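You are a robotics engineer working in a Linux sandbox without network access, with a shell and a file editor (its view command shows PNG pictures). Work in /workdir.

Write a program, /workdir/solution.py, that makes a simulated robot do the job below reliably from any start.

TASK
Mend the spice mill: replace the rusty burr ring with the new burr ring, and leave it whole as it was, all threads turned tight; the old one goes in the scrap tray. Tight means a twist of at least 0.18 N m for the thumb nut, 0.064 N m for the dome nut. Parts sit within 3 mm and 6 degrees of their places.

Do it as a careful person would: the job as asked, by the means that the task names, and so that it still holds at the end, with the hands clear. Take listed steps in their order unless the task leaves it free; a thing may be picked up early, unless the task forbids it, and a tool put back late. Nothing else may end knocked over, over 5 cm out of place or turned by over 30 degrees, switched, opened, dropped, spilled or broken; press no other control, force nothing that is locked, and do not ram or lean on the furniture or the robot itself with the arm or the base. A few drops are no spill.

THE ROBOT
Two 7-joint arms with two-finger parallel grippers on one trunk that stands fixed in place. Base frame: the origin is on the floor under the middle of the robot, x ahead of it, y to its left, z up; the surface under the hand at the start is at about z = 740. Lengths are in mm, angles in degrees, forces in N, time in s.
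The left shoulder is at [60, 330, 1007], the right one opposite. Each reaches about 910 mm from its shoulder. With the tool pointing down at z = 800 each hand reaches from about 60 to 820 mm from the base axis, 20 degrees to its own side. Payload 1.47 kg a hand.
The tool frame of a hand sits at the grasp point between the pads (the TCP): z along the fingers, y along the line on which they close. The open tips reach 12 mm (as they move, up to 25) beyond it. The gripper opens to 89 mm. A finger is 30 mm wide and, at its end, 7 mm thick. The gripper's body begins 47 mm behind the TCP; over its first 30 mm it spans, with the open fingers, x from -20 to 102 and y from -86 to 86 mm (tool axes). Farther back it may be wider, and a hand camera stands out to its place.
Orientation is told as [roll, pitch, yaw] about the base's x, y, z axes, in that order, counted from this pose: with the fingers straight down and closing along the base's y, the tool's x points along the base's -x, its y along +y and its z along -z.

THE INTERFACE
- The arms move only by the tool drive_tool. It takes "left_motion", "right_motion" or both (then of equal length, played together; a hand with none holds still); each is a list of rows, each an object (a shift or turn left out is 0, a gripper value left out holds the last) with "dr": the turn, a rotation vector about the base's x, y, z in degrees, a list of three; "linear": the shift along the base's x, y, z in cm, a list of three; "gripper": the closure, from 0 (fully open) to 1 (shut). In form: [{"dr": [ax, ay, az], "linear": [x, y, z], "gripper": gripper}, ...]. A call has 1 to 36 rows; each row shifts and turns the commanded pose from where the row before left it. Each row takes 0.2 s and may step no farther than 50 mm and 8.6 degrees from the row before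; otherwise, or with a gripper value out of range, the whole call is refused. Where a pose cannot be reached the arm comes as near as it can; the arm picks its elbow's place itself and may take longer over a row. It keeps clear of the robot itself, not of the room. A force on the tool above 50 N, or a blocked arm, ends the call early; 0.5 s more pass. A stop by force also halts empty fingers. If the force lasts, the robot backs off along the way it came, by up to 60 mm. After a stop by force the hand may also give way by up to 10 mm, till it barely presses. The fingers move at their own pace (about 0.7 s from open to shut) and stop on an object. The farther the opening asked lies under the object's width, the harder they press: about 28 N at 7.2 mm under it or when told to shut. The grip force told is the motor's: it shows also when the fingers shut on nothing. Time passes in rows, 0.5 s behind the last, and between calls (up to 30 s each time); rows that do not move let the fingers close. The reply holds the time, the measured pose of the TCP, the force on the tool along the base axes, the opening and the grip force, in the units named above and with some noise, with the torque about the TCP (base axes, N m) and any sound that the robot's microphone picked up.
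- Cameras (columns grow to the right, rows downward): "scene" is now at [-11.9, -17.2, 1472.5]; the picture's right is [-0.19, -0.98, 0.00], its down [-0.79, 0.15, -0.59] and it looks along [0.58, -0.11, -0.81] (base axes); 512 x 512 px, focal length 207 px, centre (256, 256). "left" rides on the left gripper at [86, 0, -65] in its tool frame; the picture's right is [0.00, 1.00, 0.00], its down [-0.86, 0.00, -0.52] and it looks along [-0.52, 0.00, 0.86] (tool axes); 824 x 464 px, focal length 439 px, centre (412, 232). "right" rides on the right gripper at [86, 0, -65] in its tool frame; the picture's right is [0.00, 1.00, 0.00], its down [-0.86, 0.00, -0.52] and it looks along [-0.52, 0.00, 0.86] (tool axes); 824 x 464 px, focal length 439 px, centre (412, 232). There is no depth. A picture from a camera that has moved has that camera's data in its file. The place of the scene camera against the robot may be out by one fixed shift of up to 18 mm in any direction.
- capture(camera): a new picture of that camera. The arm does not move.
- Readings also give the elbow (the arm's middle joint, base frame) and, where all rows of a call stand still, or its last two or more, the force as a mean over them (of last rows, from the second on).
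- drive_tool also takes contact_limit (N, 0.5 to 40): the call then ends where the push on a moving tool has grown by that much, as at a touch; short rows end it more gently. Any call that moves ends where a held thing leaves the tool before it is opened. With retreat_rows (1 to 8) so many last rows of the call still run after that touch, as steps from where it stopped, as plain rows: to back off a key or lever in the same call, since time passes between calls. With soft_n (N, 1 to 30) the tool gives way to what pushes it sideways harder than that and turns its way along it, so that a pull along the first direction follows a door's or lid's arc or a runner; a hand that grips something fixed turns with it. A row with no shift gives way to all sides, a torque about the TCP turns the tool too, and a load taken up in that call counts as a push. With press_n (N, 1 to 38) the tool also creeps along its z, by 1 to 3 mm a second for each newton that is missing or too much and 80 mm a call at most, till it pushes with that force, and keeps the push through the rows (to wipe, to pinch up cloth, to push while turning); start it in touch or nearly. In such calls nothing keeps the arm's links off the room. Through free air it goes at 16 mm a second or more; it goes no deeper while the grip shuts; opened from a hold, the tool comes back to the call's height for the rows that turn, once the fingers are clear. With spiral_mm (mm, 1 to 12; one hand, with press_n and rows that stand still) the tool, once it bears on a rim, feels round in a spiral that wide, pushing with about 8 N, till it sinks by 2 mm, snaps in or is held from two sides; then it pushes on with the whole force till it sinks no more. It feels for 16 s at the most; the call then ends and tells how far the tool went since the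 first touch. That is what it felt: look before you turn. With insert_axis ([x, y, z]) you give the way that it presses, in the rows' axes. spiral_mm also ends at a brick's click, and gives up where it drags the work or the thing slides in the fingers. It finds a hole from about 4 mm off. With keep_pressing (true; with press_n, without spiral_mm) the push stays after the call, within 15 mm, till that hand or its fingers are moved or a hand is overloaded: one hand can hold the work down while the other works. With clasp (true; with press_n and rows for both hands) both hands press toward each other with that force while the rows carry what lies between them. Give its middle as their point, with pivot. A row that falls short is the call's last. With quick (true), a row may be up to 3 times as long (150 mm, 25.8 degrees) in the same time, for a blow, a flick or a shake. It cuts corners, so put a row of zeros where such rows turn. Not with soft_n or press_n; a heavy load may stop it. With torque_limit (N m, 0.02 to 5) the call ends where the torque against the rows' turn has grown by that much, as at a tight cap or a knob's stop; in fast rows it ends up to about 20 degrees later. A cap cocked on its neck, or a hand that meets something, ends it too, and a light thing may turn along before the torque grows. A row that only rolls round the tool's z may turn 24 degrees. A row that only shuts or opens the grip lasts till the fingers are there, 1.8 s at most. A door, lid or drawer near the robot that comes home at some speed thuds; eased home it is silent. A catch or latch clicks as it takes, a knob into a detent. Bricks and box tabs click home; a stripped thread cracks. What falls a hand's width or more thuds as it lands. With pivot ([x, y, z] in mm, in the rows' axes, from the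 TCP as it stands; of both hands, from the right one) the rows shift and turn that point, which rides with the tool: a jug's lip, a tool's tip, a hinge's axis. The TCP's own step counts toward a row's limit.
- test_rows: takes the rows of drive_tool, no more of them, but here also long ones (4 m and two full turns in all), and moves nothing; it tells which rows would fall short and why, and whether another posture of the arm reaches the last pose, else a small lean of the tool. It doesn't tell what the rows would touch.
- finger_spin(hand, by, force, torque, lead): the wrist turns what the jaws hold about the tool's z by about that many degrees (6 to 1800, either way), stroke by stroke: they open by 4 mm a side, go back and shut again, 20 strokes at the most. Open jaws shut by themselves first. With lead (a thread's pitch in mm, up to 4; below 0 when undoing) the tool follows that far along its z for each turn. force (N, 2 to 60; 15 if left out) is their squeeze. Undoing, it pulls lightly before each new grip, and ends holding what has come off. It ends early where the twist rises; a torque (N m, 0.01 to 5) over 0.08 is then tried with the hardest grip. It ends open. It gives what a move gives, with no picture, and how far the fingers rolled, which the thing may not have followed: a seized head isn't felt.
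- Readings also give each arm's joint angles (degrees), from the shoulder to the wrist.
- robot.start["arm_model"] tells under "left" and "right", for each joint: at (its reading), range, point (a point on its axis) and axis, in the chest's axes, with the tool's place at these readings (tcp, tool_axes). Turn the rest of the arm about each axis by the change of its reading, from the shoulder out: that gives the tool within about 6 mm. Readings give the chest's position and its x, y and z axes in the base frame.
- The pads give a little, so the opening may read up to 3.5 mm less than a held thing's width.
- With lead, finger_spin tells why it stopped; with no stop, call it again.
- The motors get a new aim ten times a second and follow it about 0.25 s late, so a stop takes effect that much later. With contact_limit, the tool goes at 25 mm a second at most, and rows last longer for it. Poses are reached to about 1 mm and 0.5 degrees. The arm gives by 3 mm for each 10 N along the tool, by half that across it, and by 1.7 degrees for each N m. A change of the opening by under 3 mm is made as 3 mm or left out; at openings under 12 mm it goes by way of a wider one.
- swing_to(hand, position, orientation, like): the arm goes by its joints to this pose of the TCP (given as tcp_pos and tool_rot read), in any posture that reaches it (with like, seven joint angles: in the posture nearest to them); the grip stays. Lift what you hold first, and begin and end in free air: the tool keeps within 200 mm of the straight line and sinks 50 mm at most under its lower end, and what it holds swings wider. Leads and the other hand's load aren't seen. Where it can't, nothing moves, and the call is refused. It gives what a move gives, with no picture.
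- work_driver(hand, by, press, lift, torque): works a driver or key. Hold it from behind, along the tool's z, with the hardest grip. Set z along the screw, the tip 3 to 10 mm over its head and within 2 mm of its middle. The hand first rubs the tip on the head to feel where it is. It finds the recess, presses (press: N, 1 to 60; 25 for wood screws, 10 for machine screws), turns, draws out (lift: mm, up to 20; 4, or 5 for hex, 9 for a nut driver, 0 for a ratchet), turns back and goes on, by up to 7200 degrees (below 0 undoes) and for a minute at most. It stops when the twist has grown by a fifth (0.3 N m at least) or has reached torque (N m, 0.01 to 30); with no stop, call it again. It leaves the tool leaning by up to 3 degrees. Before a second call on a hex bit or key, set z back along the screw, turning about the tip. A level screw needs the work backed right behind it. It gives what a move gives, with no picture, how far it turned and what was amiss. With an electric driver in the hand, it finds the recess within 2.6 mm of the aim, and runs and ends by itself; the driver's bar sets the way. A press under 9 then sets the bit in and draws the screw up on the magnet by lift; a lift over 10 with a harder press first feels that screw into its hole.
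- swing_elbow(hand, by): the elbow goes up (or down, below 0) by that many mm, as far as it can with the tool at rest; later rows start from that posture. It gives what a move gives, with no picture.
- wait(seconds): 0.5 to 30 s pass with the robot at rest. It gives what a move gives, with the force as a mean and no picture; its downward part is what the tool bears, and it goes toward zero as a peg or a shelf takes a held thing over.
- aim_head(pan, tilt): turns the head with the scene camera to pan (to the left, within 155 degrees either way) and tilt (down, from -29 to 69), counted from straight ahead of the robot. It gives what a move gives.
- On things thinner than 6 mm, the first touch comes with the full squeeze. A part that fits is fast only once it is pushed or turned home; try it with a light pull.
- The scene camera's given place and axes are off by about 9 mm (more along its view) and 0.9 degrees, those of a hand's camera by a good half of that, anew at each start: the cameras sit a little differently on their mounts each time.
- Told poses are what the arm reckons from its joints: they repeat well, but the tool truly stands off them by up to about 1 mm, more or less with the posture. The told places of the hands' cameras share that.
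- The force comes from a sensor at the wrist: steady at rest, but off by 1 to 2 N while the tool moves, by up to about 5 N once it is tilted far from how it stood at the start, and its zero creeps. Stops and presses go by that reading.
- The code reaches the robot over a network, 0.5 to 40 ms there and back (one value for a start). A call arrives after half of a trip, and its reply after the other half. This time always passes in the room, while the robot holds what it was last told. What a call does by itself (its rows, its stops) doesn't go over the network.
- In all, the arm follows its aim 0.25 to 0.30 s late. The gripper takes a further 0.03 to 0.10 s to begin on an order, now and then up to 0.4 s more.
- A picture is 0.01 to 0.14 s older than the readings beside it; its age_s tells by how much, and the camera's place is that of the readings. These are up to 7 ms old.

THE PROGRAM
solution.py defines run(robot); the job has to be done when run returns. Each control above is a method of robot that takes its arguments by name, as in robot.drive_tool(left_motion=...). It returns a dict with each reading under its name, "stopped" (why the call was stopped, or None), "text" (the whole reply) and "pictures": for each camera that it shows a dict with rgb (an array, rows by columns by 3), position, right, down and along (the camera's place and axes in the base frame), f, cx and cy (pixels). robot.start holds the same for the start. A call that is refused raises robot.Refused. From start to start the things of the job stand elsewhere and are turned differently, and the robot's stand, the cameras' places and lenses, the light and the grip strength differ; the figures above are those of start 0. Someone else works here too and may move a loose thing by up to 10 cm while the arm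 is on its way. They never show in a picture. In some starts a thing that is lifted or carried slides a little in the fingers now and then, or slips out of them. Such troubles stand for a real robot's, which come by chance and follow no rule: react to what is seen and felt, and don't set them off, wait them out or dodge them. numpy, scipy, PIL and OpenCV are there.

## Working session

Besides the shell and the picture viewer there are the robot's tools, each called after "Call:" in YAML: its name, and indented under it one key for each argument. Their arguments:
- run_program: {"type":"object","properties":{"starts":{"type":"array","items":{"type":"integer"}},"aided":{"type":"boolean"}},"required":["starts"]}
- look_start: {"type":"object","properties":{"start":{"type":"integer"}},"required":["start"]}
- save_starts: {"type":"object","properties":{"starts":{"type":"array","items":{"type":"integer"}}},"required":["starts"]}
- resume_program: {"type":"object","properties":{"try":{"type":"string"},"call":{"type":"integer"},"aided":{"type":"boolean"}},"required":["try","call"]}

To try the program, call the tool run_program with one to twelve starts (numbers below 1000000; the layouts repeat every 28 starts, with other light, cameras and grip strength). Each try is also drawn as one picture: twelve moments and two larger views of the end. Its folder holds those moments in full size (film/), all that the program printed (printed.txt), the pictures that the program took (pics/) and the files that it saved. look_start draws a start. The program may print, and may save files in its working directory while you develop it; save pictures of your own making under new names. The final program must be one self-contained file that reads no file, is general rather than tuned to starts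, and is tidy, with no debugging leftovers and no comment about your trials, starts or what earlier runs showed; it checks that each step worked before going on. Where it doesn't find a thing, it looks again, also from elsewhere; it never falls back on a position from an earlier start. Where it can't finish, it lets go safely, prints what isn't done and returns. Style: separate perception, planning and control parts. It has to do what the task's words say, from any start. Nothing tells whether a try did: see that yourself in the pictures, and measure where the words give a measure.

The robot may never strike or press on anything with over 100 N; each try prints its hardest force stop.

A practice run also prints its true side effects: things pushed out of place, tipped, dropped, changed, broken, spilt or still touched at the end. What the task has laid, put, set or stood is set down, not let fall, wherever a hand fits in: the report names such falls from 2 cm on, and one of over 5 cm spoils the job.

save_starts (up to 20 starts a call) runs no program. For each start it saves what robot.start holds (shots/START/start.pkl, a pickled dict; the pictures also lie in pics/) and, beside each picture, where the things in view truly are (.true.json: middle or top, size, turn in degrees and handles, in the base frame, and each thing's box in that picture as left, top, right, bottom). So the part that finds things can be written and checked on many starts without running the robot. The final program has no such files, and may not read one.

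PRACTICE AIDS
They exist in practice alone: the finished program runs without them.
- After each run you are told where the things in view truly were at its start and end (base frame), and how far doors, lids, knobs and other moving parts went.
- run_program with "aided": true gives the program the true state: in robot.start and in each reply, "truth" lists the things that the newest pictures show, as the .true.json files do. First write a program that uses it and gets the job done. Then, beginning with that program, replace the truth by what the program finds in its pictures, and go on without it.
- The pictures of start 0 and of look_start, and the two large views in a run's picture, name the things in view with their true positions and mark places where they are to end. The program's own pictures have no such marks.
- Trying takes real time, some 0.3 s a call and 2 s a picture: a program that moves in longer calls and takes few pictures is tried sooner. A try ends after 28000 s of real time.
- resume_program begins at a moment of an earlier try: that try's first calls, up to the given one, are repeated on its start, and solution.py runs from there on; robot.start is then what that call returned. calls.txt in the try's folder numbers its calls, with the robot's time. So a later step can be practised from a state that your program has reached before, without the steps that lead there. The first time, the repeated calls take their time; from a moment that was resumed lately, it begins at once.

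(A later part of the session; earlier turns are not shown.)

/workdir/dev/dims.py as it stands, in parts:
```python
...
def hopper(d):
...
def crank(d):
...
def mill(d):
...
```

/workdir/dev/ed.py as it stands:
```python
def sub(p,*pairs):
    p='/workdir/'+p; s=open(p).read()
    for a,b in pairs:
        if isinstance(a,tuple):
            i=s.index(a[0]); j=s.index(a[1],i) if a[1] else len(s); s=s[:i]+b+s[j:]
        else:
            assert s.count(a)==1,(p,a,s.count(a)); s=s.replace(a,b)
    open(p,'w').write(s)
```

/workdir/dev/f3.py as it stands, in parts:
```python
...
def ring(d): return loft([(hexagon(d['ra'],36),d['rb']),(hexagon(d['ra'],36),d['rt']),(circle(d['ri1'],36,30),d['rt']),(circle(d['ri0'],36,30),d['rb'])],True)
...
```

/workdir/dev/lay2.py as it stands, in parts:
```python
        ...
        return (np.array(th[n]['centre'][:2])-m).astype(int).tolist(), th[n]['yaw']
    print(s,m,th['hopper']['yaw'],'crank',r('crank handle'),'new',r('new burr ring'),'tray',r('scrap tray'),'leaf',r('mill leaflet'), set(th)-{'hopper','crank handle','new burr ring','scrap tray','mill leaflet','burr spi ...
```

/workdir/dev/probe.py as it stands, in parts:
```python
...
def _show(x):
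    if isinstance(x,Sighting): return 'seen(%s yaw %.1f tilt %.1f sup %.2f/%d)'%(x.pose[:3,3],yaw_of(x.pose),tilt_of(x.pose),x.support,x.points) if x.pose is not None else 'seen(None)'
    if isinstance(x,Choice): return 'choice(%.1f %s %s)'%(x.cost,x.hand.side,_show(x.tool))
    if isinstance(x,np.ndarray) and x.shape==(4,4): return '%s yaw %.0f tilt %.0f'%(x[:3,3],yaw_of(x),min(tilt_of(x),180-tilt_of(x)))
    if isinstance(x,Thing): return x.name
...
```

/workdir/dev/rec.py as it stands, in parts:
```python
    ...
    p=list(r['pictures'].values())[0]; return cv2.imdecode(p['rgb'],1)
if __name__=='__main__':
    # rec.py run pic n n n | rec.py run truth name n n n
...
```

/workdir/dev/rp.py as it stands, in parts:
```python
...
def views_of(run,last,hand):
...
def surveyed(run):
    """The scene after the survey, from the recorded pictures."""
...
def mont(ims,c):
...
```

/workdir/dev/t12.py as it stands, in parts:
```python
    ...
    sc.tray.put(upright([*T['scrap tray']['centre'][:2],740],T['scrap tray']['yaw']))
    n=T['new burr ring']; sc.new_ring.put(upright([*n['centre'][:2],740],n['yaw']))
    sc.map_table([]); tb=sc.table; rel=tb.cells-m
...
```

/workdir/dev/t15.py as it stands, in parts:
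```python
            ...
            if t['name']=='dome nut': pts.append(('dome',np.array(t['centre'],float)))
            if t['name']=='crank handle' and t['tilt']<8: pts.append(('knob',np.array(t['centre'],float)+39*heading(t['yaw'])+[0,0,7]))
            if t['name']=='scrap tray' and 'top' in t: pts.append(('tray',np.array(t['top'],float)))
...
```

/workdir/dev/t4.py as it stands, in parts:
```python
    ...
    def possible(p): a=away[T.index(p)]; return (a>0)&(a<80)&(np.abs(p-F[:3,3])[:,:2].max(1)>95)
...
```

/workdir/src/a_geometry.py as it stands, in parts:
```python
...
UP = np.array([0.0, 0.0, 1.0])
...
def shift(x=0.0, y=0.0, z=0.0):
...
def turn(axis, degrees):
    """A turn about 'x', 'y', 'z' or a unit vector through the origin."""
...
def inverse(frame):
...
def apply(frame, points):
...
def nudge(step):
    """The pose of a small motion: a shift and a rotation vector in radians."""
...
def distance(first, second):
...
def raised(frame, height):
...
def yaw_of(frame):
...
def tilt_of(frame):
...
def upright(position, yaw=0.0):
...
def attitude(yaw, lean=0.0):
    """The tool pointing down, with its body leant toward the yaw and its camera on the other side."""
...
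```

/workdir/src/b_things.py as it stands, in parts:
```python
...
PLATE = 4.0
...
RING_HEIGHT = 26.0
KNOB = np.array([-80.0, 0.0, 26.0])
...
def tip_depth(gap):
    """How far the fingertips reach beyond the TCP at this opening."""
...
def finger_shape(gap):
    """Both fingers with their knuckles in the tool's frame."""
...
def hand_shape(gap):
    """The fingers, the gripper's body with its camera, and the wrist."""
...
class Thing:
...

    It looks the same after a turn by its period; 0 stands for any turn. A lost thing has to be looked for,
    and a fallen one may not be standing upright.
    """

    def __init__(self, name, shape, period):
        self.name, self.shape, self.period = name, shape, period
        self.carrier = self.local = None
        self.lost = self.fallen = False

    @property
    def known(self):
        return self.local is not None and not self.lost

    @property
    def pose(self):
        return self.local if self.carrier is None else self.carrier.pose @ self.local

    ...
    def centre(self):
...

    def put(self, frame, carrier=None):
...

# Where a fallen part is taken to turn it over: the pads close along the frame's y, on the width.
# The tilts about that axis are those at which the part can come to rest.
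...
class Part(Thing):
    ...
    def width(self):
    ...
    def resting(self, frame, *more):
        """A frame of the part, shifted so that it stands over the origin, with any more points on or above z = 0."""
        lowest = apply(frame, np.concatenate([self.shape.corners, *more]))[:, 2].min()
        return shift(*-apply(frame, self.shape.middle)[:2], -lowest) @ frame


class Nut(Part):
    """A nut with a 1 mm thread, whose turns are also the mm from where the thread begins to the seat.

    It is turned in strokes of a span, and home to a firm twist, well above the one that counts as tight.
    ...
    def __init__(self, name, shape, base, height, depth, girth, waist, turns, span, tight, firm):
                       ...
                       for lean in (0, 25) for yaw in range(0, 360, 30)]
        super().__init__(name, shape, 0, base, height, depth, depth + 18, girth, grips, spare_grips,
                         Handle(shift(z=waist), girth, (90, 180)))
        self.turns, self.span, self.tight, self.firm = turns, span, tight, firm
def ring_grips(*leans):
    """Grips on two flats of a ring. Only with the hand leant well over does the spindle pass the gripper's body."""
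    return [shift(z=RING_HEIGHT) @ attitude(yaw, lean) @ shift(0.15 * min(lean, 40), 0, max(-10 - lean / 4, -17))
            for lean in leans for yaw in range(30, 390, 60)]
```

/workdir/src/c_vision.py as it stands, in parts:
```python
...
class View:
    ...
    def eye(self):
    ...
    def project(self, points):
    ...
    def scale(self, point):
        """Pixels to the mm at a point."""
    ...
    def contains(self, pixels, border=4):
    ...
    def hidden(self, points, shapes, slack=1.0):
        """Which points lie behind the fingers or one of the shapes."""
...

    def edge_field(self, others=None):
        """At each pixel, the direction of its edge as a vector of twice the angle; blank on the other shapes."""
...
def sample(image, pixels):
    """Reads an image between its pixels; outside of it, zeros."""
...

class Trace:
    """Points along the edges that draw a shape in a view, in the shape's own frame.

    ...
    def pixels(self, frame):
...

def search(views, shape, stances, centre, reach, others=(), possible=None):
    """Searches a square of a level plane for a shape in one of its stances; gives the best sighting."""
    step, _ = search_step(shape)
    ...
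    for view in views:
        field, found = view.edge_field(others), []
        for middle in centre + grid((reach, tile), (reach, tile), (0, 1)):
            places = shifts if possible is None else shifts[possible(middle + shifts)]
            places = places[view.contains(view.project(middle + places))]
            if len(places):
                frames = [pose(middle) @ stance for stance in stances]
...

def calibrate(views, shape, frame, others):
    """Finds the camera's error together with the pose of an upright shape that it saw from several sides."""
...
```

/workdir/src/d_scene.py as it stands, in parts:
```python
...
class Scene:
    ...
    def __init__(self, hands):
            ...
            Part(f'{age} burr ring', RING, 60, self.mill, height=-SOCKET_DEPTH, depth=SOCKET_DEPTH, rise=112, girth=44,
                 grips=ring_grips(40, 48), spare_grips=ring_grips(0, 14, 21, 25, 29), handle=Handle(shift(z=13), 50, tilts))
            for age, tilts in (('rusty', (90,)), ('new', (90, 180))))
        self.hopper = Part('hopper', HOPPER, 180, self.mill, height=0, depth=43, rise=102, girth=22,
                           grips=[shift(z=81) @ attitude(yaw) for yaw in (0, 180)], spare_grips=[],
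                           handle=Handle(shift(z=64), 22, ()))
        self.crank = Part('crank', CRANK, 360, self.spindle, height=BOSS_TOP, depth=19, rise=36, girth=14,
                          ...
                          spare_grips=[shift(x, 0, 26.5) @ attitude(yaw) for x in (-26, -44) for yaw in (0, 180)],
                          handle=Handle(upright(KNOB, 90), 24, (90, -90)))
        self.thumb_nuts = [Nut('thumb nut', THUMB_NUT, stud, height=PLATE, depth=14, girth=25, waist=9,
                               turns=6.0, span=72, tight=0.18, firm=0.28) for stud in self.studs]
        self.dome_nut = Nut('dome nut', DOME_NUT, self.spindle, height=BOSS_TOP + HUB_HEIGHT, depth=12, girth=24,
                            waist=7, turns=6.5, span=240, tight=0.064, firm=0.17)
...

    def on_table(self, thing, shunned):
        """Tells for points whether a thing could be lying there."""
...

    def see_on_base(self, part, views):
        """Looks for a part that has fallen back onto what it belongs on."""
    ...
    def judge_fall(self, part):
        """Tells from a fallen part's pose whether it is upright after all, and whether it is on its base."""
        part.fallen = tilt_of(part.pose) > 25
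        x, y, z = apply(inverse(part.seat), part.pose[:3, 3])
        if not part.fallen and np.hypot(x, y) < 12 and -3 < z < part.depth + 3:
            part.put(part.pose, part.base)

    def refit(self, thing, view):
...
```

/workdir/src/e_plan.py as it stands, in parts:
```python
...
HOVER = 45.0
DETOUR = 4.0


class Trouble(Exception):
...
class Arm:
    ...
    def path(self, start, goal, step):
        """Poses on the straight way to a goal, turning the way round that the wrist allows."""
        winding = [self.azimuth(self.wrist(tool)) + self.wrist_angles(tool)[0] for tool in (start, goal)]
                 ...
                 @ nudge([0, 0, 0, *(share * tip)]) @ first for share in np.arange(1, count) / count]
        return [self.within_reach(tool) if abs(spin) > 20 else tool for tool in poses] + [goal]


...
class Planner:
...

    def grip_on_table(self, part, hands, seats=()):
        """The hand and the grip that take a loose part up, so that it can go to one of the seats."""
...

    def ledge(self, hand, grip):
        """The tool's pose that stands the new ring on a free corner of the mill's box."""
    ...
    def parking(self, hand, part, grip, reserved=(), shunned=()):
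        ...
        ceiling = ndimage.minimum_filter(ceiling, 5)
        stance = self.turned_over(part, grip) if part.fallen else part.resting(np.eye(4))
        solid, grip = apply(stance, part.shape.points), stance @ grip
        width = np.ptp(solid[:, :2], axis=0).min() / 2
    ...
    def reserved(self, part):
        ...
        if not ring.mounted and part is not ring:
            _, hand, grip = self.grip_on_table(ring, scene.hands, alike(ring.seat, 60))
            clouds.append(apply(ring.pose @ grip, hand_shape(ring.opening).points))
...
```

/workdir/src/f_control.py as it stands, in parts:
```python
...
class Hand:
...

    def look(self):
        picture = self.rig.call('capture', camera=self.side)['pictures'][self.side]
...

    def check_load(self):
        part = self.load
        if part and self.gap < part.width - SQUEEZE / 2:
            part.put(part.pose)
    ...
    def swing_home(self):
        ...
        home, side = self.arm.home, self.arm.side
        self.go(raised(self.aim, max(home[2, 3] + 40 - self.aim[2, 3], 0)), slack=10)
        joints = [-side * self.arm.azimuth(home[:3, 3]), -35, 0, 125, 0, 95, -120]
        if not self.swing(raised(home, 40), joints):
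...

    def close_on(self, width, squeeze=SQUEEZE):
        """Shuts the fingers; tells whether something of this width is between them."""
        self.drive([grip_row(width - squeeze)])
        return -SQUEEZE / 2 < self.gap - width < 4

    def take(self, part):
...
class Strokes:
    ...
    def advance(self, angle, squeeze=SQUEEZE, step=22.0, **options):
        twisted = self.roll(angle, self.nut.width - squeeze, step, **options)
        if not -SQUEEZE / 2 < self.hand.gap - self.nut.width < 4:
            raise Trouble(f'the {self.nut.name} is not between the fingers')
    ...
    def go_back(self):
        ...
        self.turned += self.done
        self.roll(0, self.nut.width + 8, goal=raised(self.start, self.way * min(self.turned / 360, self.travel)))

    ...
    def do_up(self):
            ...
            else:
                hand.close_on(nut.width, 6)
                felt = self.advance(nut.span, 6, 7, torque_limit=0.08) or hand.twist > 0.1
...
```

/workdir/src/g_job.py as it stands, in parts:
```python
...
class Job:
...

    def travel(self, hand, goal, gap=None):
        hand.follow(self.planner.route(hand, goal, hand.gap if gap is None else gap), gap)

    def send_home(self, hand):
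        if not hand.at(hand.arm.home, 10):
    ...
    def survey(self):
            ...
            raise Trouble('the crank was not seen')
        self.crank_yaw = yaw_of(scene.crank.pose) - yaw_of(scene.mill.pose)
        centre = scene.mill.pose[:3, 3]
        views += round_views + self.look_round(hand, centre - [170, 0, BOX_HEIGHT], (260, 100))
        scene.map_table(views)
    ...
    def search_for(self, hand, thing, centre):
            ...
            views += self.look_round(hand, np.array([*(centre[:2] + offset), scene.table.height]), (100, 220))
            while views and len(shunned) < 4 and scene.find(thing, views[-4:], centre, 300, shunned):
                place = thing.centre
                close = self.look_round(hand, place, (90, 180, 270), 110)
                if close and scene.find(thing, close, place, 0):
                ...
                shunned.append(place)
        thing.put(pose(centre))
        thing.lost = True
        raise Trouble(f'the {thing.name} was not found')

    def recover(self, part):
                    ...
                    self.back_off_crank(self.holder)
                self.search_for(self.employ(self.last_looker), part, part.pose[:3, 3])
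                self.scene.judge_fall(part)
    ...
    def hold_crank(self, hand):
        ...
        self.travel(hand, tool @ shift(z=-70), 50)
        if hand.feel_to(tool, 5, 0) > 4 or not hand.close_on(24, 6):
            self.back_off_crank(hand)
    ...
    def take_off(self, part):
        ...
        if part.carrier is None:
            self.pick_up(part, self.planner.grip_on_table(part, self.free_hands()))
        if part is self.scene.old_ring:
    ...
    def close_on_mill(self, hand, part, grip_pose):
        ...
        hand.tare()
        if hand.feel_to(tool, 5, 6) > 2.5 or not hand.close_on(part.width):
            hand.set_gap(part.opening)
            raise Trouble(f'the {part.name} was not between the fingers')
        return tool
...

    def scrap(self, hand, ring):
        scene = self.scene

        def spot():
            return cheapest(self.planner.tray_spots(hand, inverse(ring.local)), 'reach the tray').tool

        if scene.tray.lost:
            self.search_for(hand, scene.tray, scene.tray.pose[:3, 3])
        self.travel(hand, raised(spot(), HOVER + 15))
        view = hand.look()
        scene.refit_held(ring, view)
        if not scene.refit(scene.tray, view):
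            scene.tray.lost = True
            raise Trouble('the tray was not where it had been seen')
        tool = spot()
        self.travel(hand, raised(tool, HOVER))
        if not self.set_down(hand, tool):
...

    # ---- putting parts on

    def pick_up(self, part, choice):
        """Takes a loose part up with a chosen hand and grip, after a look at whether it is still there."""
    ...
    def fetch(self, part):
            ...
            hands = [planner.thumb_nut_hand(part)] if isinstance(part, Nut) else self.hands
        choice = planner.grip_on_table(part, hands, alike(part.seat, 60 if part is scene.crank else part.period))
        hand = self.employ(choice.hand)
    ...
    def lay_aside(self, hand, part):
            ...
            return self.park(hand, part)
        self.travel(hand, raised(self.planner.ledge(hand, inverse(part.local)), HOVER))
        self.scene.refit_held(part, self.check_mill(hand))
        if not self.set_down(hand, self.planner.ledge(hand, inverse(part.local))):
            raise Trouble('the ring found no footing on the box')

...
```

```bash
cd /workdir && cp -r src dev/src_021 && python - <<'E'
import sys; sys.path.insert(0,'dev')
from ed import sub
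# ---------- things
sub('src/b_things.py',
(("# Where a fallen part is taken to turn it over","    @property\n    def seat(self):"),
'''# Where a fallen part can be taken: the pads close along the frame's y, on the width.
Handle = collections.namedtuple('Handle', 'frame width')
ENDWAYS = turn('x', 90)


class Part(Thing):
    """A part that comes off the mill.

    It sits on its base at a height, meets it on the way down within its depth of that seat, and is well
    clear of it when lifted by its rise. Its grips are poses of the tool in its own frame, with its girth
    between the pads. Spare grips can move it about, but not bring it to its seat. After a fall it may rest
    at any of its tilts about its x axis, and is taken by one of its handles.
    """

    PLAY = 14.0

    def __init__(self, name, shape, period, base, height, depth, rise, girth, grips, spare_grips, tilts, handles):
        super().__init__(name, shape, period)
        self.base, self.height, self.depth, self.rise = base, height, depth, rise
        self.girth, self.grips, self.spare_grips = girth, grips, spare_grips
        self.tilts, self.handles = tilts, handles
        self.mark = handles[0].frame[:3, 3]
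        self.colour = None

    @property
    def widths(self):
        """The least and the most that it may measure between the pads."""
        widths = [handle.width for handle in self.handles] if self.fallen else [self.girth]
        return min(widths), max(widths)

    @property
    def opening(self):
        return self.widths[1] + self.PLAY

'''),
('''        """A frame of the part, shifted so that it stands over the origin, with any more points on or above z = 0."""''',
 '''        """A frame of the part, shifted so that it lies over the origin, with any more points on or above z = 0."""'''),
('''        return shift(*-apply(frame, self.shape.middle)[:2], -lowest) @ frame
''','''        return shift(*-apply(frame, self.shape.middle)[:2], -lowest) @ frame

    def passes_between_fingers(self, grip):
        x, y, z = apply(inverse(grip), self.shape.points).T
        return not np.any((np.abs(x) < 17) & (np.abs(y) > self.opening / 2 - 2) & (z < tip_depth(self.opening) - 1))
'''),
('''        super().__init__(name, shape, 0, base, height, depth, depth + 18, girth, grips, spare_grips,
                         Handle(shift(z=waist), girth, (90, 180)))''',
'''        handles = [Handle(shift(z=waist), girth), Handle(shift(z=waist) @ ENDWAYS, 2 * shape.middle[2])]
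        super().__init__(name, shape, 0, base, height, depth, depth + 18, girth, grips, spare_grips, (0, 90, 180), handles)'''),
('''            for lean in leans for yaw in range(30, 390, 60)]
''','''            for lean in leans for yaw in range(30, 390, 60)]


RING_HANDLES = [Handle(shift(z=13), 50), Handle(upright([0, 0, 13], 30), 44), Handle(shift(z=13) @ ENDWAYS, RING_HEIGHT)]
HOPPER_HANDLES = [Handle(upright([0, 0, 64], yaw), 22) for yaw in (0, 60, 120)]
CRANK_HANDLES = [Handle(upright(KNOB, 90), 24), Handle(pose(KNOB), 24), Handle(shift(-35, 0, 3), 14),
                 Handle(shift(-35, 0, 3) @ ENDWAYS, 5.2)]
'''))
# ---------- vision
sub('src/c_vision.py',
('''    def edge_field(self, others=None):''','''    def shows(self, spots, shapes):
        """Which spots, of a fingertip's size, are in the picture and not behind the fingers or one of the shapes."""
        shown = self.contains(self.project(spots), 10)
        shown[shown] = ~self.hidden(spots[shown], shapes, 8)
        return shown

    def edge_field(self, others=None):'''),
('''class Trace:
''','''class Colour:
    """The colour of a spot on a thing, learnt from views that show it; the stronger it is, the more it may vary."""

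    def __init__(self, views, spot, others):
        around = grid((8, 2), (8, 2))
        samples = [sample(view.tones, view.project(spot) + around) for view in views if view.shows(spot[None], others)[0]]
        self.tones = np.median(np.concatenate(samples), 0) if samples else None

    @functools.lru_cache(8)
    def shares(self, view):
        tolerance = [0.45, 0.05, 0.04] + np.linalg.norm(self.tones[1:]) * np.array([1.0, 0.2, 0.3])
        return blurred(np.all(np.abs(view.tones - self.tones) < tolerance, 2).astype(np.float32), 5)

    def seen_at(self, view, spots):
        """Tells for spots whether a good share of the picture there has this colour."""
        return np.ones(len(spots), bool) if self.tones is None else sample(self.shares(view), view.project(spots)) > 0.35


class Trace:
'''),
('''            places = shifts if possible is None else shifts[possible(middle + shifts)]
            places = places[view.contains(view.project(middle + places))]
''','''            places = shifts[view.contains(view.project(middle + shifts))]
            if possible and len(places):
                places = places[possible(view, middle + places)]
'''),
('''def calibrate(views, shape, frame, others):''','''def tumble(views, shape, stances, mark, place, others):
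    """Fits a shape whose mark is near a place; it may lie in any of its stances, or lean out of one."""
    step, turn_step = search_step(shape)
    chance = np.random.default_rng(0)
    frames = [pose(place) @ nudge([0, 0, 0, *chance.normal(0, 0.22, 2), 0]) @ turn('z', yaw) @ stance @ pose(-mark)
              for stance in stances for yaw in np.arange(0, 360, turn_step / 4)]
    shifts = grid(*[(2 * step, 1.5 * step)] * 3)
    fields = [blurred(view.edge_field(), step * view.scale(place)) for view in views]
    scores = np.array([sum(Trace(view, shape, frame, None, 120).agreement(frame, shifts, field)
                           for view, field in zip(views, fields)) for frame in frames])
    guesses = [pose(shifts[scores[k].argmax()]) @ frames[k] for k in np.argsort(-scores.max(1))[:8]]
    return [fit(views, shape, guess, LOOSE, others, pose(place), (7, 5, 4, 3, 3, 2, 2, 2)) for guess in guesses]


def calibrate(views, shape, frame, others):'''))
# ---------- scene
sub('src/d_scene.py',
("spare_grips=ring_grips(0, 14, 21, 25, 29), handle=Handle(shift(z=13), 50, tilts))\n            for age, tilts in (('rusty', (90,)), ('new', (90, 180))))",
 "spare_grips=ring_grips(0, 14, 21, 25, 29), tilts=tilts, handles=RING_HANDLES)\n            for age, tilts in (('rusty', (0, 90)), ('new', (0, 90, 180))))"),
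("handle=Handle(shift(z=64), 22, ()))","tilts=(0,), handles=HOPPER_HANDLES)"),
("handle=Handle(upright(KNOB, 90), 24, (90, -90)))","tilts=(0, 77, -77), handles=CRANK_HANDLES)"),
(("    def on_table(self, thing, shunned):","    def see_on_base"),
'''    def learn_colours(self, views):
        """Notes the colours of the small parts, whose outlines alone are easily mistaken."""
        for part in (self.dome_nut, self.crank, *self.thumb_nuts):
            part.colour = Colour(views, apply(part.pose, part.mark), self.blockers(views[0], part, self.spindle, *self.studs))

    def open_ground(self, *things):
        """The cells of the table that are free of some things."""
        table = self.table
        return (table.tops(things) < table.height + 10) & (table.distance_from(table.bare) < 90)

    def rivals(self, part):
        """The places of other parts that could be taken for this one."""
        return [other.centre for other in self.things(part, self.hopper)
                if other in self.parts and (other.shape is part.shape or not other.carrier)]

    def find(self, thing, views, centre, reach, shunned=(), doubt=0.0):
        """Searches for a thing round a centre; with some doubt allowed, a weaker sighting will do."""
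        shunned = [*shunned, *self.rivals(thing)]
        seen = (self.see_fallen if thing.fallen else self.see_standing)(thing, views, centre, reach, shunned)
        found = seen.points > 60 and seen.support > 0.44 - doubt
        if found:
            thing.put(seen.pose)
        return found

    def see_standing(self, thing, views, centre, reach, shunned):
        free = self.open_ground(*self.things(thing))
        return search(views, thing.shape, stances(thing.shape, thing.period), np.array([*centre[:2], self.table.height]),
                      reach, self.blockers(views[0], thing),
                      lambda view, points: free[self.table.index(points)] & apart(points, shunned))

    def see_fallen(self, part, views, centre, reach, shunned):
        """Looks for a part that lies anyhow on the table, in the tray or on the mill."""
        others, free = self.blockers(views[0], part), self.open_ground(self.mill)
        top = apply(self.mill.pose, [0, 0, PLATE * self.hopper.mounted])
        levels = [(np.array([*centre[:2], self.table.height]), reach, lambda points: free[self.table.index(points)])]
        sightings = []
        if np.linalg.norm((centre - top)[:2]) < reach + 100:
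            levels.append((top, 100, lambda points: np.abs(apply(inverse(self.mill.pose), points)[:, :2]).max(1) < 68))
            sightings.append(self.see_on_base(part, views))

        def telling(view, spots):
            likely = apart(spots, shunned) & (part.colour.seen_at(view, spots) if part.colour else True)
            likely[likely] = view.shows(spots[likely], others)
            return likely

        def credible(seen):
            spot = apply(seen.pose, [part.mark])
            return seen.points > 60 and sum(telling(view, spot)[0] for view in views) > 0.5 * sum(
                view.shows(spot, others)[0] for view in views)

        for (middle, span, ground), tilt in itertools.product(levels, part.tilts):
            lying = part.resting(turn('x', tilt))
            x, y, z = apply(lying, part.mark)
            family = [yaw @ shift(-x, -y) @ lying for yaw in stances(part.shape, 360 if tilt % 180 else part.period)]
            sightings.append(search(views, part.shape, family, middle, span, others,
                                    lambda view, points: ground(points) & telling(view, points + z * UP), False))
        best = best_of(seen for seen in sightings if seen.pose is not None and credible(seen))
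        if best.pose is None:
            return best
        leaning = tumble(views, part.shape, [turn('x', tilt) for tilt in part.tilts], part.mark,
                         apply(best.pose, part.mark), others)
        return best_of([best, *(seen._replace(support=seen.support - 0.04) for seen in leaning if credible(seen))])

'''),
("part.fallen = tilt_of(part.pose) > 25\n        x, y, z = apply(inverse(part.seat), part.pose[:3, 3])\n        if not part.fallen and np.hypot(x, y) < 12 and -3 < z < part.depth + 3:\n            part.put(part.pose, part.base)",
 "x, y, z = apply(inverse(part.seat), part.pose[:3, 3])\n        if tilt_of(part.pose) < 25 and np.hypot(x, y) < 12 and -3 < z < part.depth + 3:\n            part.put(part.pose, part.base)\n        part.fallen = tilt_of(part.pose) > 10 and not part.mounted"))
sub('src/c_vision.py',
('''def search(views, shape, stances, centre, reach, others=(), possible=None):
    """Searches a square of a level plane for a shape in one of its stances; gives the best sighting."""''',
'''def search(views, shape, stances, centre, reach, others=(), possible=None, apart_from_others=True):
    """Searches the possible places in a square of a level plane for a shape in one of its stances."""'''),
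("field, found = view.edge_field(others), []","field, found = view.edge_field(others if apart_from_others else None), []"))
# ---------- plan
sub('src/e_plan.py',
('''        return [self.within_reach(tool) if abs(spin) > 20 else tool for tool in poses] + [goal]
''','''        if abs(spin) > 60 and min(self.wrist_angles(tool)[1] for tool in poses) < 30:
            middle = poses[len(poses) // 2]
            middle = pose(middle[:3, 3]) @ attitude(yaw_of(middle))
            return self.path(start, middle, step) + self.path(middle, goal, step)
        return [self.within_reach(tool) if abs(spin) > 20 else tool for tool in poses] + [goal]
'''),
('''        """Poses on the straight way to a goal, turning the way round that the wrist allows."""''',
 '''        """Poses on the straight way to a goal; they turn the way round that the wrist allows, and keep it bent."""'''),
(("    def grip_on_table(self, part, hands, seats=()):","    def ledge(self"),
'''    def onward_effort(self, hand, part, grip):
        """The cost of bringing a part to its seat in a grip; a nut can be turned to suit the hand."""
        if isinstance(part, Nut):
            return 0.0
        return min(self.effort(hand, seat @ grip, part.rise)
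                   for seat in alike(part.seat, 60 if part is self.scene.crank else part.period))

    def grip_on_table(self, part, hands, onward=False):
        """The hand and the grip that take a loose part up, to move it or to bring it onward to its seat."""
        choices = []
        for hand in hands:
            obstacles = self.obstacles_for(hand, part)
            grips = [(grip, self.onward_effort(hand, part, grip) if onward else 0) for grip in part.grips]
            grips += [(grip, DETOUR if onward else 0) for grip in part.spare_grips]
            choices += [Choice(self.grip_cost(hand, obstacles, part, part.pose, grip) + cost + self.reluctance(hand),
                               hand, grip) for grip, cost in grips if np.isfinite(cost)]
        return cheapest(choices, f'take up the {part.name}')

    def handle_grips(self, part):
        """Grips on a fallen part, with their costs: the better, the more upright the hand can then turn it."""
        ground = apply(part.pose, part.shape.corners)[:, 2].min()
        fingers = finger_shape(part.widths[0]).corners
        handles = [frame @ handle.frame for frame in alike(part.pose, part.period) for handle in part.handles]
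        handles = {(*handle[:3, 3].round(), round(yaw_of(handle) % 180 / 10)): handle
                   for handle in sorted(handles, key=lambda handle: -abs(handle[2, 1])) if abs(handle[2, 1]) < 0.35}
        for handle, half, skew, lean in itertools.product(handles.values(), (0, 180), (0, -25, 25), (0, -20, -30, 20, 40)):
            for aside, depth in ((0, 17), (0, 22), (-8, 20), (8, 20)):
                tool = pose(handle[:3, 3]) @ attitude(yaw_of(handle) + half + skew, lean) @ shift(lean / 4 + aside, 0, -depth)
                tool = raised(tool, max(ground + 1.5 - apply(tool, fingers)[:, 2].min(), 0))
                grip = inverse(part.pose) @ tool
                if part.passes_between_fingers(grip):
                    yield tilt_of(self.most_upright(grip)) / 8 + abs(skew) / 8 + abs(aside) / 8 + (depth - 17) / 5, grip

    def grip_to_turn_over(self, part):
        """The hand and the grip that take a fallen part up, to turn it upright or at least into the open."""
        best, grips = Choice(np.inf, None, None), sorted(self.handle_grips(part), key=lambda entry: entry[0])
        for hand in self.scene.hands:
            obstacles = self.obstacles_for(hand, part)
            for cost, grip in grips:
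                cost += self.reluctance(hand)
                if cost >= best.cost:
                    break
                cost += self.grip_cost(hand, obstacles, part, part.pose, grip)
                best = min(best, Choice(cost, hand, grip), key=lambda choice: choice.cost)
        return cheapest([best], f'take up the fallen {part.name}')

    @staticmethod
    def most_upright(grip):
        """The most upright stance that leaning the hand can give a part in a grip."""
        return min((lean @ inverse(grip) for lean in LEANS), key=lambda frame: -frame[2, 2])

'''),
("DETOUR = 4.0\n","DETOUR = 4.0\nLEANS = [attitude(0, lean) for lean in range(-28, 63, 5)]\n"),
("        stance = self.turned_over(part, grip) if part.fallen else part.resting(np.eye(4))\n",
 "        stance = part.resting(np.eye(4))\n        if part.fallen:\n            stance = part.resting(self.most_upright(grip), apply(grip, hand_shape(round(part.opening)).corners))\n"),
("self.grip_on_table(ring, scene.hands, alike(ring.seat, 60))","self.grip_on_table(ring, scene.hands, onward=True)"))
# ---------- control
sub('src/f_control.py',
("        if part and self.gap < part.width - SQUEEZE / 2:","        if part and not self.holds(*part.widths):"),
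('''    def check_load(self):''','''    def holds(self, least, most):
        """Whether the shut fingers stand as on something of a width between these."""
        return max(least - SQUEEZE / 2, 2) < self.gap < most + 4

    def check_load(self):'''),
('''    def close_on(self, width, squeeze=SQUEEZE):
        """Shuts the fingers; tells whether something of this width is between them."""
        self.drive([grip_row(width - squeeze)])
        return -SQUEEZE / 2 < self.gap - width < 4
''','''    def close_on(self, widths, squeeze=SQUEEZE):
        """Shuts the fingers; tells whether something of one of these widths is between them."""
        self.drive([grip_row(min(widths) - squeeze)])
        return self.holds(min(widths), max(widths))
'''),
('''    def look(self):''','''    @property
    def flipped(self):
        """Whether the wrist has gone over to the posture in which it reaches less."""
        joints = self.read('joint angles')
        return joints[5] < 0 or abs(joints[4]) > 115

    def look(self):'''),
('''        self.go(raised(self.aim, max(home[2, 3] + 40 - self.aim[2, 3], 0)), slack=10)
''','''        self.go(self.arm.within_reach(raised(self.aim, max(home[2, 3] + 40 - self.aim[2, 3], 0))), slack=30)
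'''),
("twisted = self.roll(angle, self.nut.width - squeeze, step, **options)\n        if not -SQUEEZE / 2 < self.hand.gap - self.nut.width < 4:",
 "twisted = self.roll(angle, self.nut.girth - squeeze, step, **options)\n        if not self.hand.holds(*self.nut.widths):"),
("self.nut.width + 8","self.nut.girth + 8"),
("hand.close_on(nut.width, 6)","hand.close_on(nut.widths, 6)"))
# ---------- job
sub('src/g_job.py',
("    def travel(self, hand, goal, gap=None):\n","    def travel(self, hand, goal, gap=None):\n        if hand.flipped:\n            hand.swing_home()\n"),
("        self.crank_yaw = yaw_of(scene.crank.pose) - yaw_of(scene.mill.pose)\n","        self.crank_yaw = yaw_of(scene.crank.pose) - yaw_of(scene.mill.pose)\n        scene.learn_colours(round_views)\n"),
("scene.find(thing, views[-4:], centre, 300, shunned):","scene.find(thing, views[-4:], centre, 300, shunned, 0.12):"),
("                place = thing.centre\n","                place = apply(thing.pose, thing.mark)\n"),
("        thing.put(pose(centre))\n        thing.lost = True\n","        thing.put(pose(centre))\n        thing.lost, thing.fallen = True, thing is not scene.tray\n"),
("self.search_for(self.employ(self.last_looker), part, part.pose[:3, 3])","self.search_for(self.employ(self.hands[0]), part, part.centre)"),
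("not hand.close_on(24, 6)","not hand.close_on([24], 6)"),
("        if hand.feel_to(tool, 5, 6) > 2.5 or not hand.close_on(part.width):\n            hand.set_gap(part.opening)\n            raise","        if hand.feel_to(tool, 5, 6) > 2.5 or not hand.close_on(part.widths):\n            hand.set_gap(part.opening)\n            raise"),
("        if hand.feel_to(tool, 5, 6) > 2.5 or not hand.close_on(part.width):","        if hand.feel_to(tool, 5, 6) > 2.5 or not hand.close_on(part.widths):"),
("            self.pick_up(part, self.planner.grip_on_table(part, self.free_hands()))","            self.pick_up(part, self.grip_on_table(part, self.free_hands()))"),
("choice = planner.grip_on_table(part, hands, alike(part.seat, 60 if part is scene.crank else part.period))","choice = self.grip_on_table(part, hands, onward=True)"),
('''    def pick_up(self, part, choice):''','''    def grip_on_table(self, part, hands, onward=False):
        """Chooses a grip on a loose part; one that none of its grips can get at is dealt with as if it had fallen."""
        try:
            return self.planner.grip_on_table(part, hands, onward)
        except Trouble:
            part.fallen = True
            raise

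    def pick_up(self, part, choice):'''),
(("    def scrap(self, hand, ring):","    # ---- putting parts on"),
'''    def scrap(self, hand, ring):
        scene, tray = self.scene, self.scene.tray
        if tray.lost:
            self.search_for(hand, tray, tray.centre)
        tool = cheapest(self.planner.tray_spots(hand, inverse(ring.local)), 'reach the tray').tool
        place = inverse(tray.pose) @ tool @ ring.local
        self.travel(hand, raised(tool, HOVER + 15))
        view = hand.look()
        scene.refit_held(ring, view)
        if not scene.refit(tray, view):
            tray.lost = True
            raise Trouble('the tray was not where it had been seen')
        if not self.set_down(hand, tray.pose @ place @ inverse(ring.local)):
            raise Trouble('the ring found no footing in the tray')

'''),
('''        self.travel(hand, raised(self.planner.ledge(hand, inverse(part.local)), HOVER))
        self.scene.refit_held(part, self.check_mill(hand))
        if not self.set_down(hand, self.planner.ledge(hand, inverse(part.local))):
''','''        mill, tool = self.scene.mill, self.planner.ledge(hand, inverse(part.local))
        place = inverse(mill.pose) @ tool @ part.local
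        self.travel(hand, raised(tool, HOVER))
        self.scene.refit_held(part, self.check_mill(hand))
        if not self.set_down(hand, mill.pose @ place @ inverse(part.local)):
'''))
sub('src/b_things.py',
("    and a fallen one may not be standing upright.\n","    and a fallen one may not be standing upright. Its mark is the point to look at.\n"),
("        self.carrier = self.local = None\n","        self.mark = shape.middle\n        self.carrier = self.local = None\n"))
E
grep -n "\.width\b" src/*.py; ./build.sh probe
```

```text
src/b_things.py:161:        widths = [handle.width for handle in self.handles] if self.fallen else [self.girth]
2358 solution.py
```

```bash
cd /workdir && python - <<'E'
import sys; sys.path.insert(0,'dev')
from ed import sub
sub('src/f_control.py',("not self.holds(*part.widths):\n            part.put","not self.holds(part.widths[0], FULL_GAP):\n            part.put"))
sub('src/b_things.py',
("After a fall it may rest\n    at any of its tilts about its x axis, and is taken by one of its handles.","After a fall it may rest\n    in any of its lies, and is taken by one of its handles."),
("grips, spare_grips, tilts, handles):","grips, spare_grips, lies, handles):"),
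("self.tilts, self.handles = tilts, handles","self.lies, self.handles = lies, handles"),
("spare_grips, (0, 90, 180), handles)","spare_grips, ANY_SIDE, handles)"),
("ENDWAYS = turn('x', 90)\n","ENDWAYS = turn('x', 90)\nANY_SIDE = [turn('y', tilt) for tilt in (0, 90, 180)]\n"))
sub('src/d_scene.py',
("tilts=tilts, handles=RING_HANDLES)\n            for age, tilts in (('rusty', (0, 90)), ('new', (0, 90, 180))))","lies=lies, handles=RING_HANDLES)\n            for age, lies in (('rusty', ANY_SIDE[:2]), ('new', ANY_SIDE)))"),
("tilts=(0,), handles","lies=ANY_SIDE[:1], handles"),
("tilts=(0, 77, -77), handles","lies=[turn('x', tilt) for tilt in (0, 77, -77)], handles"),
("""        for (middle, span, ground), tilt in itertools.product(levels, part.tilts):
            lying = part.resting(turn('x', tilt))
""","""        for (middle, span, ground), lie in itertools.product(levels, part.lies):
            lying = part.resting(lie)
"""),
("360 if tilt % 180 else part.period)]","part.period if abs(lie[2, 2]) > 0.9 else 360)]"),
("""tumble(views, part.shape, [turn('x', tilt) for tilt in part.tilts], part.mark,
                         apply(best.pose, part.mark), others)""","tumble(views, part.shape, part.lies, part.mark, apply(best.pose, part.mark), others)"))
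E
cat > dev/t16.py <<'E'
# t16.py RUN part far,far close,close,close : offline search for a fallen part on recorded left views
from rp import *
def place_all(sc,V,n,skip):
    T={}
    for v in V:
        if v.n>n: break
        new={}
        for t in v.truth:
            if 'centre' in t: new.setdefault(t['name'],[]).append(t)
        for k,x in new.items():
            if k!='thumb nut' or len(x)==2: T[k]=x
    def put(p,t):
        f=upright([0,0,0],t['yaw']-180); f[:3,3]=np.array(t['centre'])-apply(f,p.shape.middle)
        p.put(f,p.base if distance(f,p.seat)<4 else None)
    for p,k in ((sc.dome_nut,'dome nut'),(sc.crank,'crank handle'),(sc.hopper,'hopper'),(sc.old_ring,'rusty burr ring'),(sc.new_ring,'new burr ring')):
        if k in T: put(p,T[k][0])
    ts=sorted(T['thumb nut'],key=lambda t:min(np.linalg.norm(np.array(t['centre'])-apply(p.seat,p.shape.middle)) for p in sc.thumb_nuts))
    a=min(sc.thumb_nuts,key=lambda p:np.linalg.norm(np.array(ts[0]['centre'])-p.seat[:3,3])); b=[p for p in sc.thumb_nuts if p is not a][0]
    put(a,ts[0]); put(b,ts[1])
    if skip=='thumb': return b,ts[1]
    k={'crank':'crank handle','dome':'dome nut','hopper':'hopper','old':'rusty burr ring','new':'new burr ring'}[skip]
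    return {'crank':sc.crank,'dome':sc.dome_nut,'hopper':sc.hopper,'old':sc.old_ring,'new':sc.new_ring}[skip],T[k][0]
if __name__=='__main__':
    run,name=sys.argv[1:3]; groups=[[int(x) for x in a.split(',')] for a in sys.argv[3:]]
    job=surveyed(run); sc=job.scene; sc.learn_colours(job.V[1:6]); V=views_of(run,max(groups[-1]),job.hands[0])
    part,t=place_all(sc,V,max(groups[-1]),name); centre=part.centre+[40,-30,0]; print(run,'truth',t['centre'],t['yaw'],t['tilt'])
    for k,g in enumerate(groups):
        part.lost=part.fallen=True; vs=[v for v in V if v.n in g]; t0=time.time()
        s=sc.see_fallen(part,vs,centre,0 if k else 300,sc.rivals(part))
        if s.pose is None: print(g,'none'); continue
        part.put(s.pose); centre=apply(s.pose,part.mark)
        print(g,'sup %.2f/%d'%(s.support,s.points),'err',part.centre-t['centre'],'yaw %.0f tilt %.0f'%(yaw_of(s.pose),tilt_of(s.pose)),'%.0fs'%(time.time()-t0))
    sc.judge_fall(part)
    if part.fallen:
        t0=time.time(); c=job.planner.grip_to_turn_over(part); tool=part.pose@c.tool
        print('grip',round(c.cost,1),c.hand.side,tool[:3,3],'yaw %.0f lean %.0f'%(yaw_of(tool),180-tilt_of(tool)),'-> tilt %.0f'%tilt_of(job.planner.most_upright(c.tool)),'%.0fs'%(time.time()-t0))
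E
for s in 201 205 203; do grep -A22 "slipped" runs/021_start$s/log.txt | grep -E "slipped| capture|find " | awk '{printf "%s ", ($2=="capture")?$1:"|"}'; echo; done
cd dev; (python t16.py 021_start218 thumb 193,195 199,202,205 & python t16.py 021_start203 crank 108,109,111 115,118,122; wait)
```

```text
| 196 199 | | 425 428 | | 566 569 | 
| 199 201 | 
| 109 111 | 
021_start218 truth [461.0, 160.0, 749.0] 60.0 24
[193, 195] sup 0.56/101 err [  30.4 -283.6    3.8] yaw -180 tilt 90 12s
[199, 202, 205] none
grip 5.8 left [ 487.4 -123.6  771.2] yaw -0 lean 30 -> tilt 2 0s
021_start203 truth [587.0, -193.0, 754.0] 161.0 77
[108, 109, 111] sup 0.61/443 err [ -1.6   0.2 -13.9] yaw -103 tilt 88 14s
[115, 118, 122] sup 0.49/353 err [ 1.2  1.  -3.8] yaw -18 tilt 71 3s
grip 4.4 left [ 549.  -185.4  770.3] yaw 74 lean 20 -> tilt 29 0s
```

```bash
cd /workdir/dev && cat > t17.py <<'E'
from t16 import *
def overlay(vs,shape,frames,c,size=130):
    ims=[]
    for f in frames:
        for v in vs:
            im=(255*(v.rgb[...,::-1]/255.)**0.7).astype(np.uint8).copy(); p=v.project(c); im=cv2.resize(im,None,fx=2,fy=2)
            for q in Trace(v,shape,f,[],300).pixels(f)[0]: cv2.circle(im,(int(2*q[0]+1),int(2*q[1]+1)),1,(0,255,0),-1)
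            ims.append(cv2.getRectSubPix(im,(3*size,3*size),(float(2*p[0]),float(2*p[1]))))
    mont(ims,len(vs))
if __name__=='__main__':
    run='021_start203'; job=surveyed(run); sc=job.scene; sc.learn_colours(job.V[1:6]); V=views_of(run,122,job.hands[0])
    part,t=place_all(sc,V,122,'crank'); part.lost=part.fallen=True; vs=[v for v in V if v.n in(115,118,122)]
    out=[]
    def spy(name):
        f=G[name]
        def w(*a,**k):
            r=f(*a,**k)
            for s in (r if isinstance(r,list) else [r]):
                if s.pose is not None: out.append(s); print(name,'%.2f/%d'%(s.support,s.points),apply(s.pose,part.shape.middle)-t['centre'],'tilt %.0f'%tilt_of(s.pose),s.pose[:3,0]*10,'low %.1f'%apply(s.pose,part.shape.corners)[:,2].min())
            return r
        G[name]=w
    spy('search'); spy('tumble')
    s=sc.see_fallen(part,vs,np.array([550,-195,750.]),0,sc.rivals(part))
    lv=max(out[:-8],key=lambda s:s.support)
    overlay(vs[1:]+[v for v in V if v.n==111],part.shape,[lv.pose,s.pose],np.array(t['centre'])); print(sc.table.height)
E
python t17.py
```

```text
search 0.39/455 [5.6 6.5 5.3] tilt 0 [ 9.7 -2.6  0. ] low 739.5
search 0.47/429 [2.7 2.9 0.6] tilt 77 [ 9.7 -2.6  0. ] low 739.5
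search 0.42/397 [-89.  -37.4   0.6] tilt 77 [-10.   -0.4   0. ] low 739.5
tumble 0.53/353 [ 1.2  1.  -3.7] tilt 70 [ 9.6 -2.8 -0.1] low 732.9
tumble 0.46/432 [ 2.5 -0.   4. ] tilt 51 [ 8.8 -4.7 -0.2] low 736.2
tumble 0.47/423 [ 1.5  0.5 -4.4] tilt 76 [ 9.5 -3.1 -1.1] low 729.6
tumble 0.40/412 [ -7.9  -8.8 -12.7] tilt 63 [ 8.7 -4.8 -0.9] low 718.9
tumble 0.40/427 [3.4 7.2 2.2] tilt 82 [ 9.9 -1.7  0.1] low 743.1
tumble 0.42/428 [ 0.2 -3.4 -0.4] tilt 78 [ 9.  -4.2  0.9] low 738.2
tumble 0.38/387 [ 0.5 15.5 12.3] tilt 71 [9.4 0.7 3.3] low 738.2
tumble 0.38/422 [ -0.3   2.  -12.8] tilt 78 [ 8.8 -2.9 -3.7] low 711.6
739.4660508613191
```

View /workdir/dev/v.png

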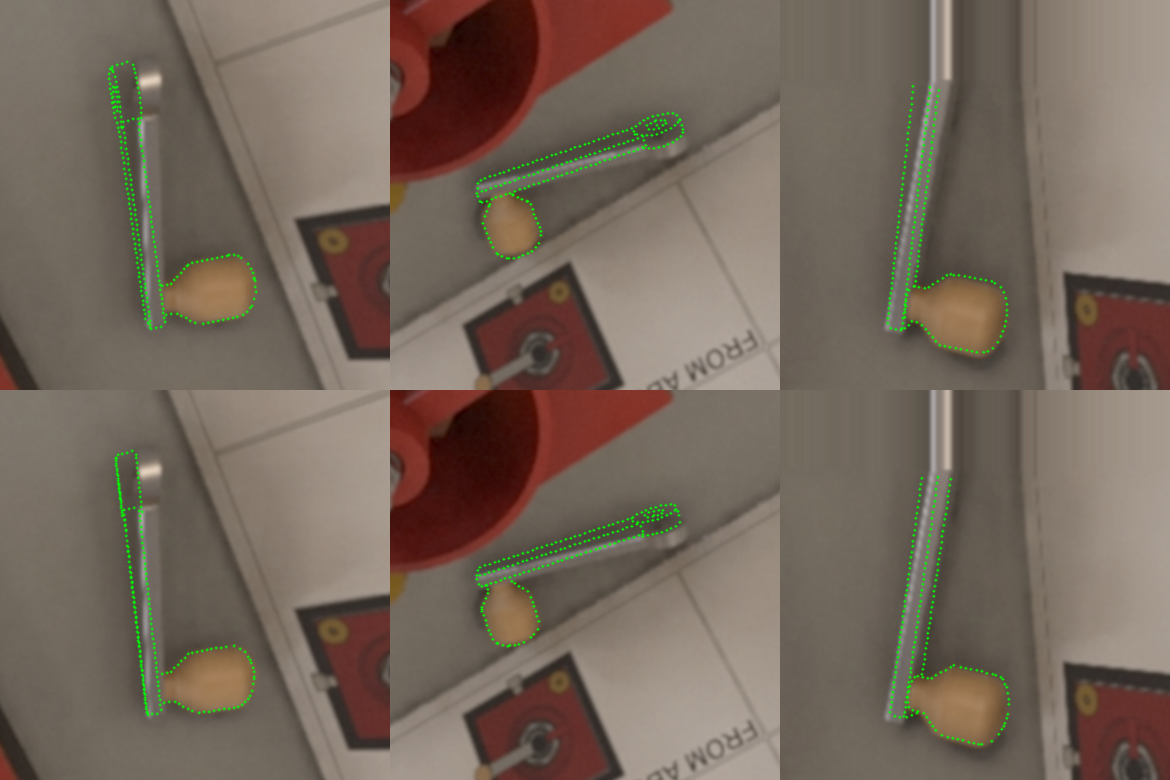

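```bash
cd /workdir && python - <<'E'
import sys; sys.path.insert(0,'dev')
from ed import sub
sub('src/c_vision.py',
(("def tumble(views","def calibrate(views"),
'''def tumble(views, shape, frames, place, sway, step, others):
    """Fits a shape after trying it in frames that are swayed about a place by some degrees and shifted by a step."""
    sways = np.random.default_rng(0).normal(0, np.radians(sway), (len(frames), 3))
    frames = [nudge([*place, *rotation]) @ pose(-place) @ frame for rotation, frame in zip(sways, frames)]
    shifts = grid(*[(step, step)] * 3)
    fields = [blurred(view.edge_field(), 0.6 * step * view.scale(place)) for view in views]
    scores = np.array([sum(Trace(view, shape, frame, None, 120).agreement(frame, shifts, field)
                           for view, field in zip(views, fields)) for frame in frames])
    guesses = [pose(shifts[scores[k].argmax()]) @ frames[k] for k in np.argsort(-scores.max(1))[:6]]
    return [fit(views, shape, guess, LOOSE, others, pose(place), (2 + step, 4, 3, 3, 2, 2)) for guess in guesses]


'''))
sub('src/d_scene.py',
(("        def credible(seen):","        for (middle, span, ground), lie"),
'''        def credible(seen):
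            if seen.points <= 60 or apply(seen.pose, part.shape.corners)[:, 2].min() < self.table.height - 3:
                return False
            spot = apply(seen.pose, [part.mark])
            return 2 * sum(telling(view, spot)[0] for view in views) > sum(view.shows(spot, others)[0] for view in views)

'''),
(("        best = best_of(seen for seen in sightings if seen.pose is not None and credible(seen))","    def see_on_base"),
'''        level = best_of(filter(credible, sightings))
        if level.pose is None:
            return level
        place = apply(level.pose, part.mark)
        frames = [upright(place, yaw) @ lie @ pose(-part.mark) for lie in part.lies for yaw in range(0, 360, 3)]
        leaning = best_of(filter(credible, [level, *tumble(views, part.shape, frames, place, 13, 3.0, others)]))
        for frame in (level.pose, leaning.pose):
            finer = tumble(views, part.shape, [frame] * 80, apply(frame, part.mark), 4, 1.5, others)
            leaning = best_of(filter(credible, [leaning, *finer]))
        return leaning if leaning.support > level.support + 0.04 else level

'''))
E
cd dev; sed -i 's/for k,g in enumerate(groups):/for k,g in enumerate(groups):\n        if k: centre=np.array(t["centre"])+[3,-4,0.]/' t16.py
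(python t16.py 021_start218 thumb 193,195 199,202,205 ; python t16.py 021_start205 thumb 199,201 ) > /tmp/a.txt 2>&1 & python t16.py 021_start203 crank 108,109,111 115,118,122;  python t16.py 021_start201 thumb 196,199; wait; cat /tmp/a.txt
```

```text
021_start203 truth [587.0, -193.0, 754.0] 161.0 77
[108, 109, 111] sup 0.55/460 err [-2.2 -4.2 -4.1] yaw -186 tilt 97 16s
[115, 118, 122] sup 0.62/418 err [ 0.9 -1.9  2.8] yaw -7 tilt 68 9s
grip 3.9 left [ 548.9 -186.8  773.7] yaw 72 lean 20 -> tilt 26 0s
021_start201 truth [706.0, 154.0, 747.0] 85.0 0
[196, 199] sup 0.69/167 err [-0.7 -0.6 -0.3] yaw -0 tilt 0 7s
021_start218 truth [461.0, 160.0, 749.0] 60.0 24
[193, 195] sup 0.56/101 err [  30.4 -283.6    3.8] yaw -180 tilt 90 11s
[199, 202, 205] sup 0.74/244 err [ 0.2 -0.3  0.7] yaw -244 tilt 22 15s
grip 4.5 left [461.8 171.8 771.7] yaw 88 lean 40 -> tilt 3 0s
021_start205 truth [554.0, -107.0, 747.0] -32.0 0
[199, 201] sup 0.73/173 err [ 0.9  0.7 -0.6] yaw 0 tilt 0 9s
```

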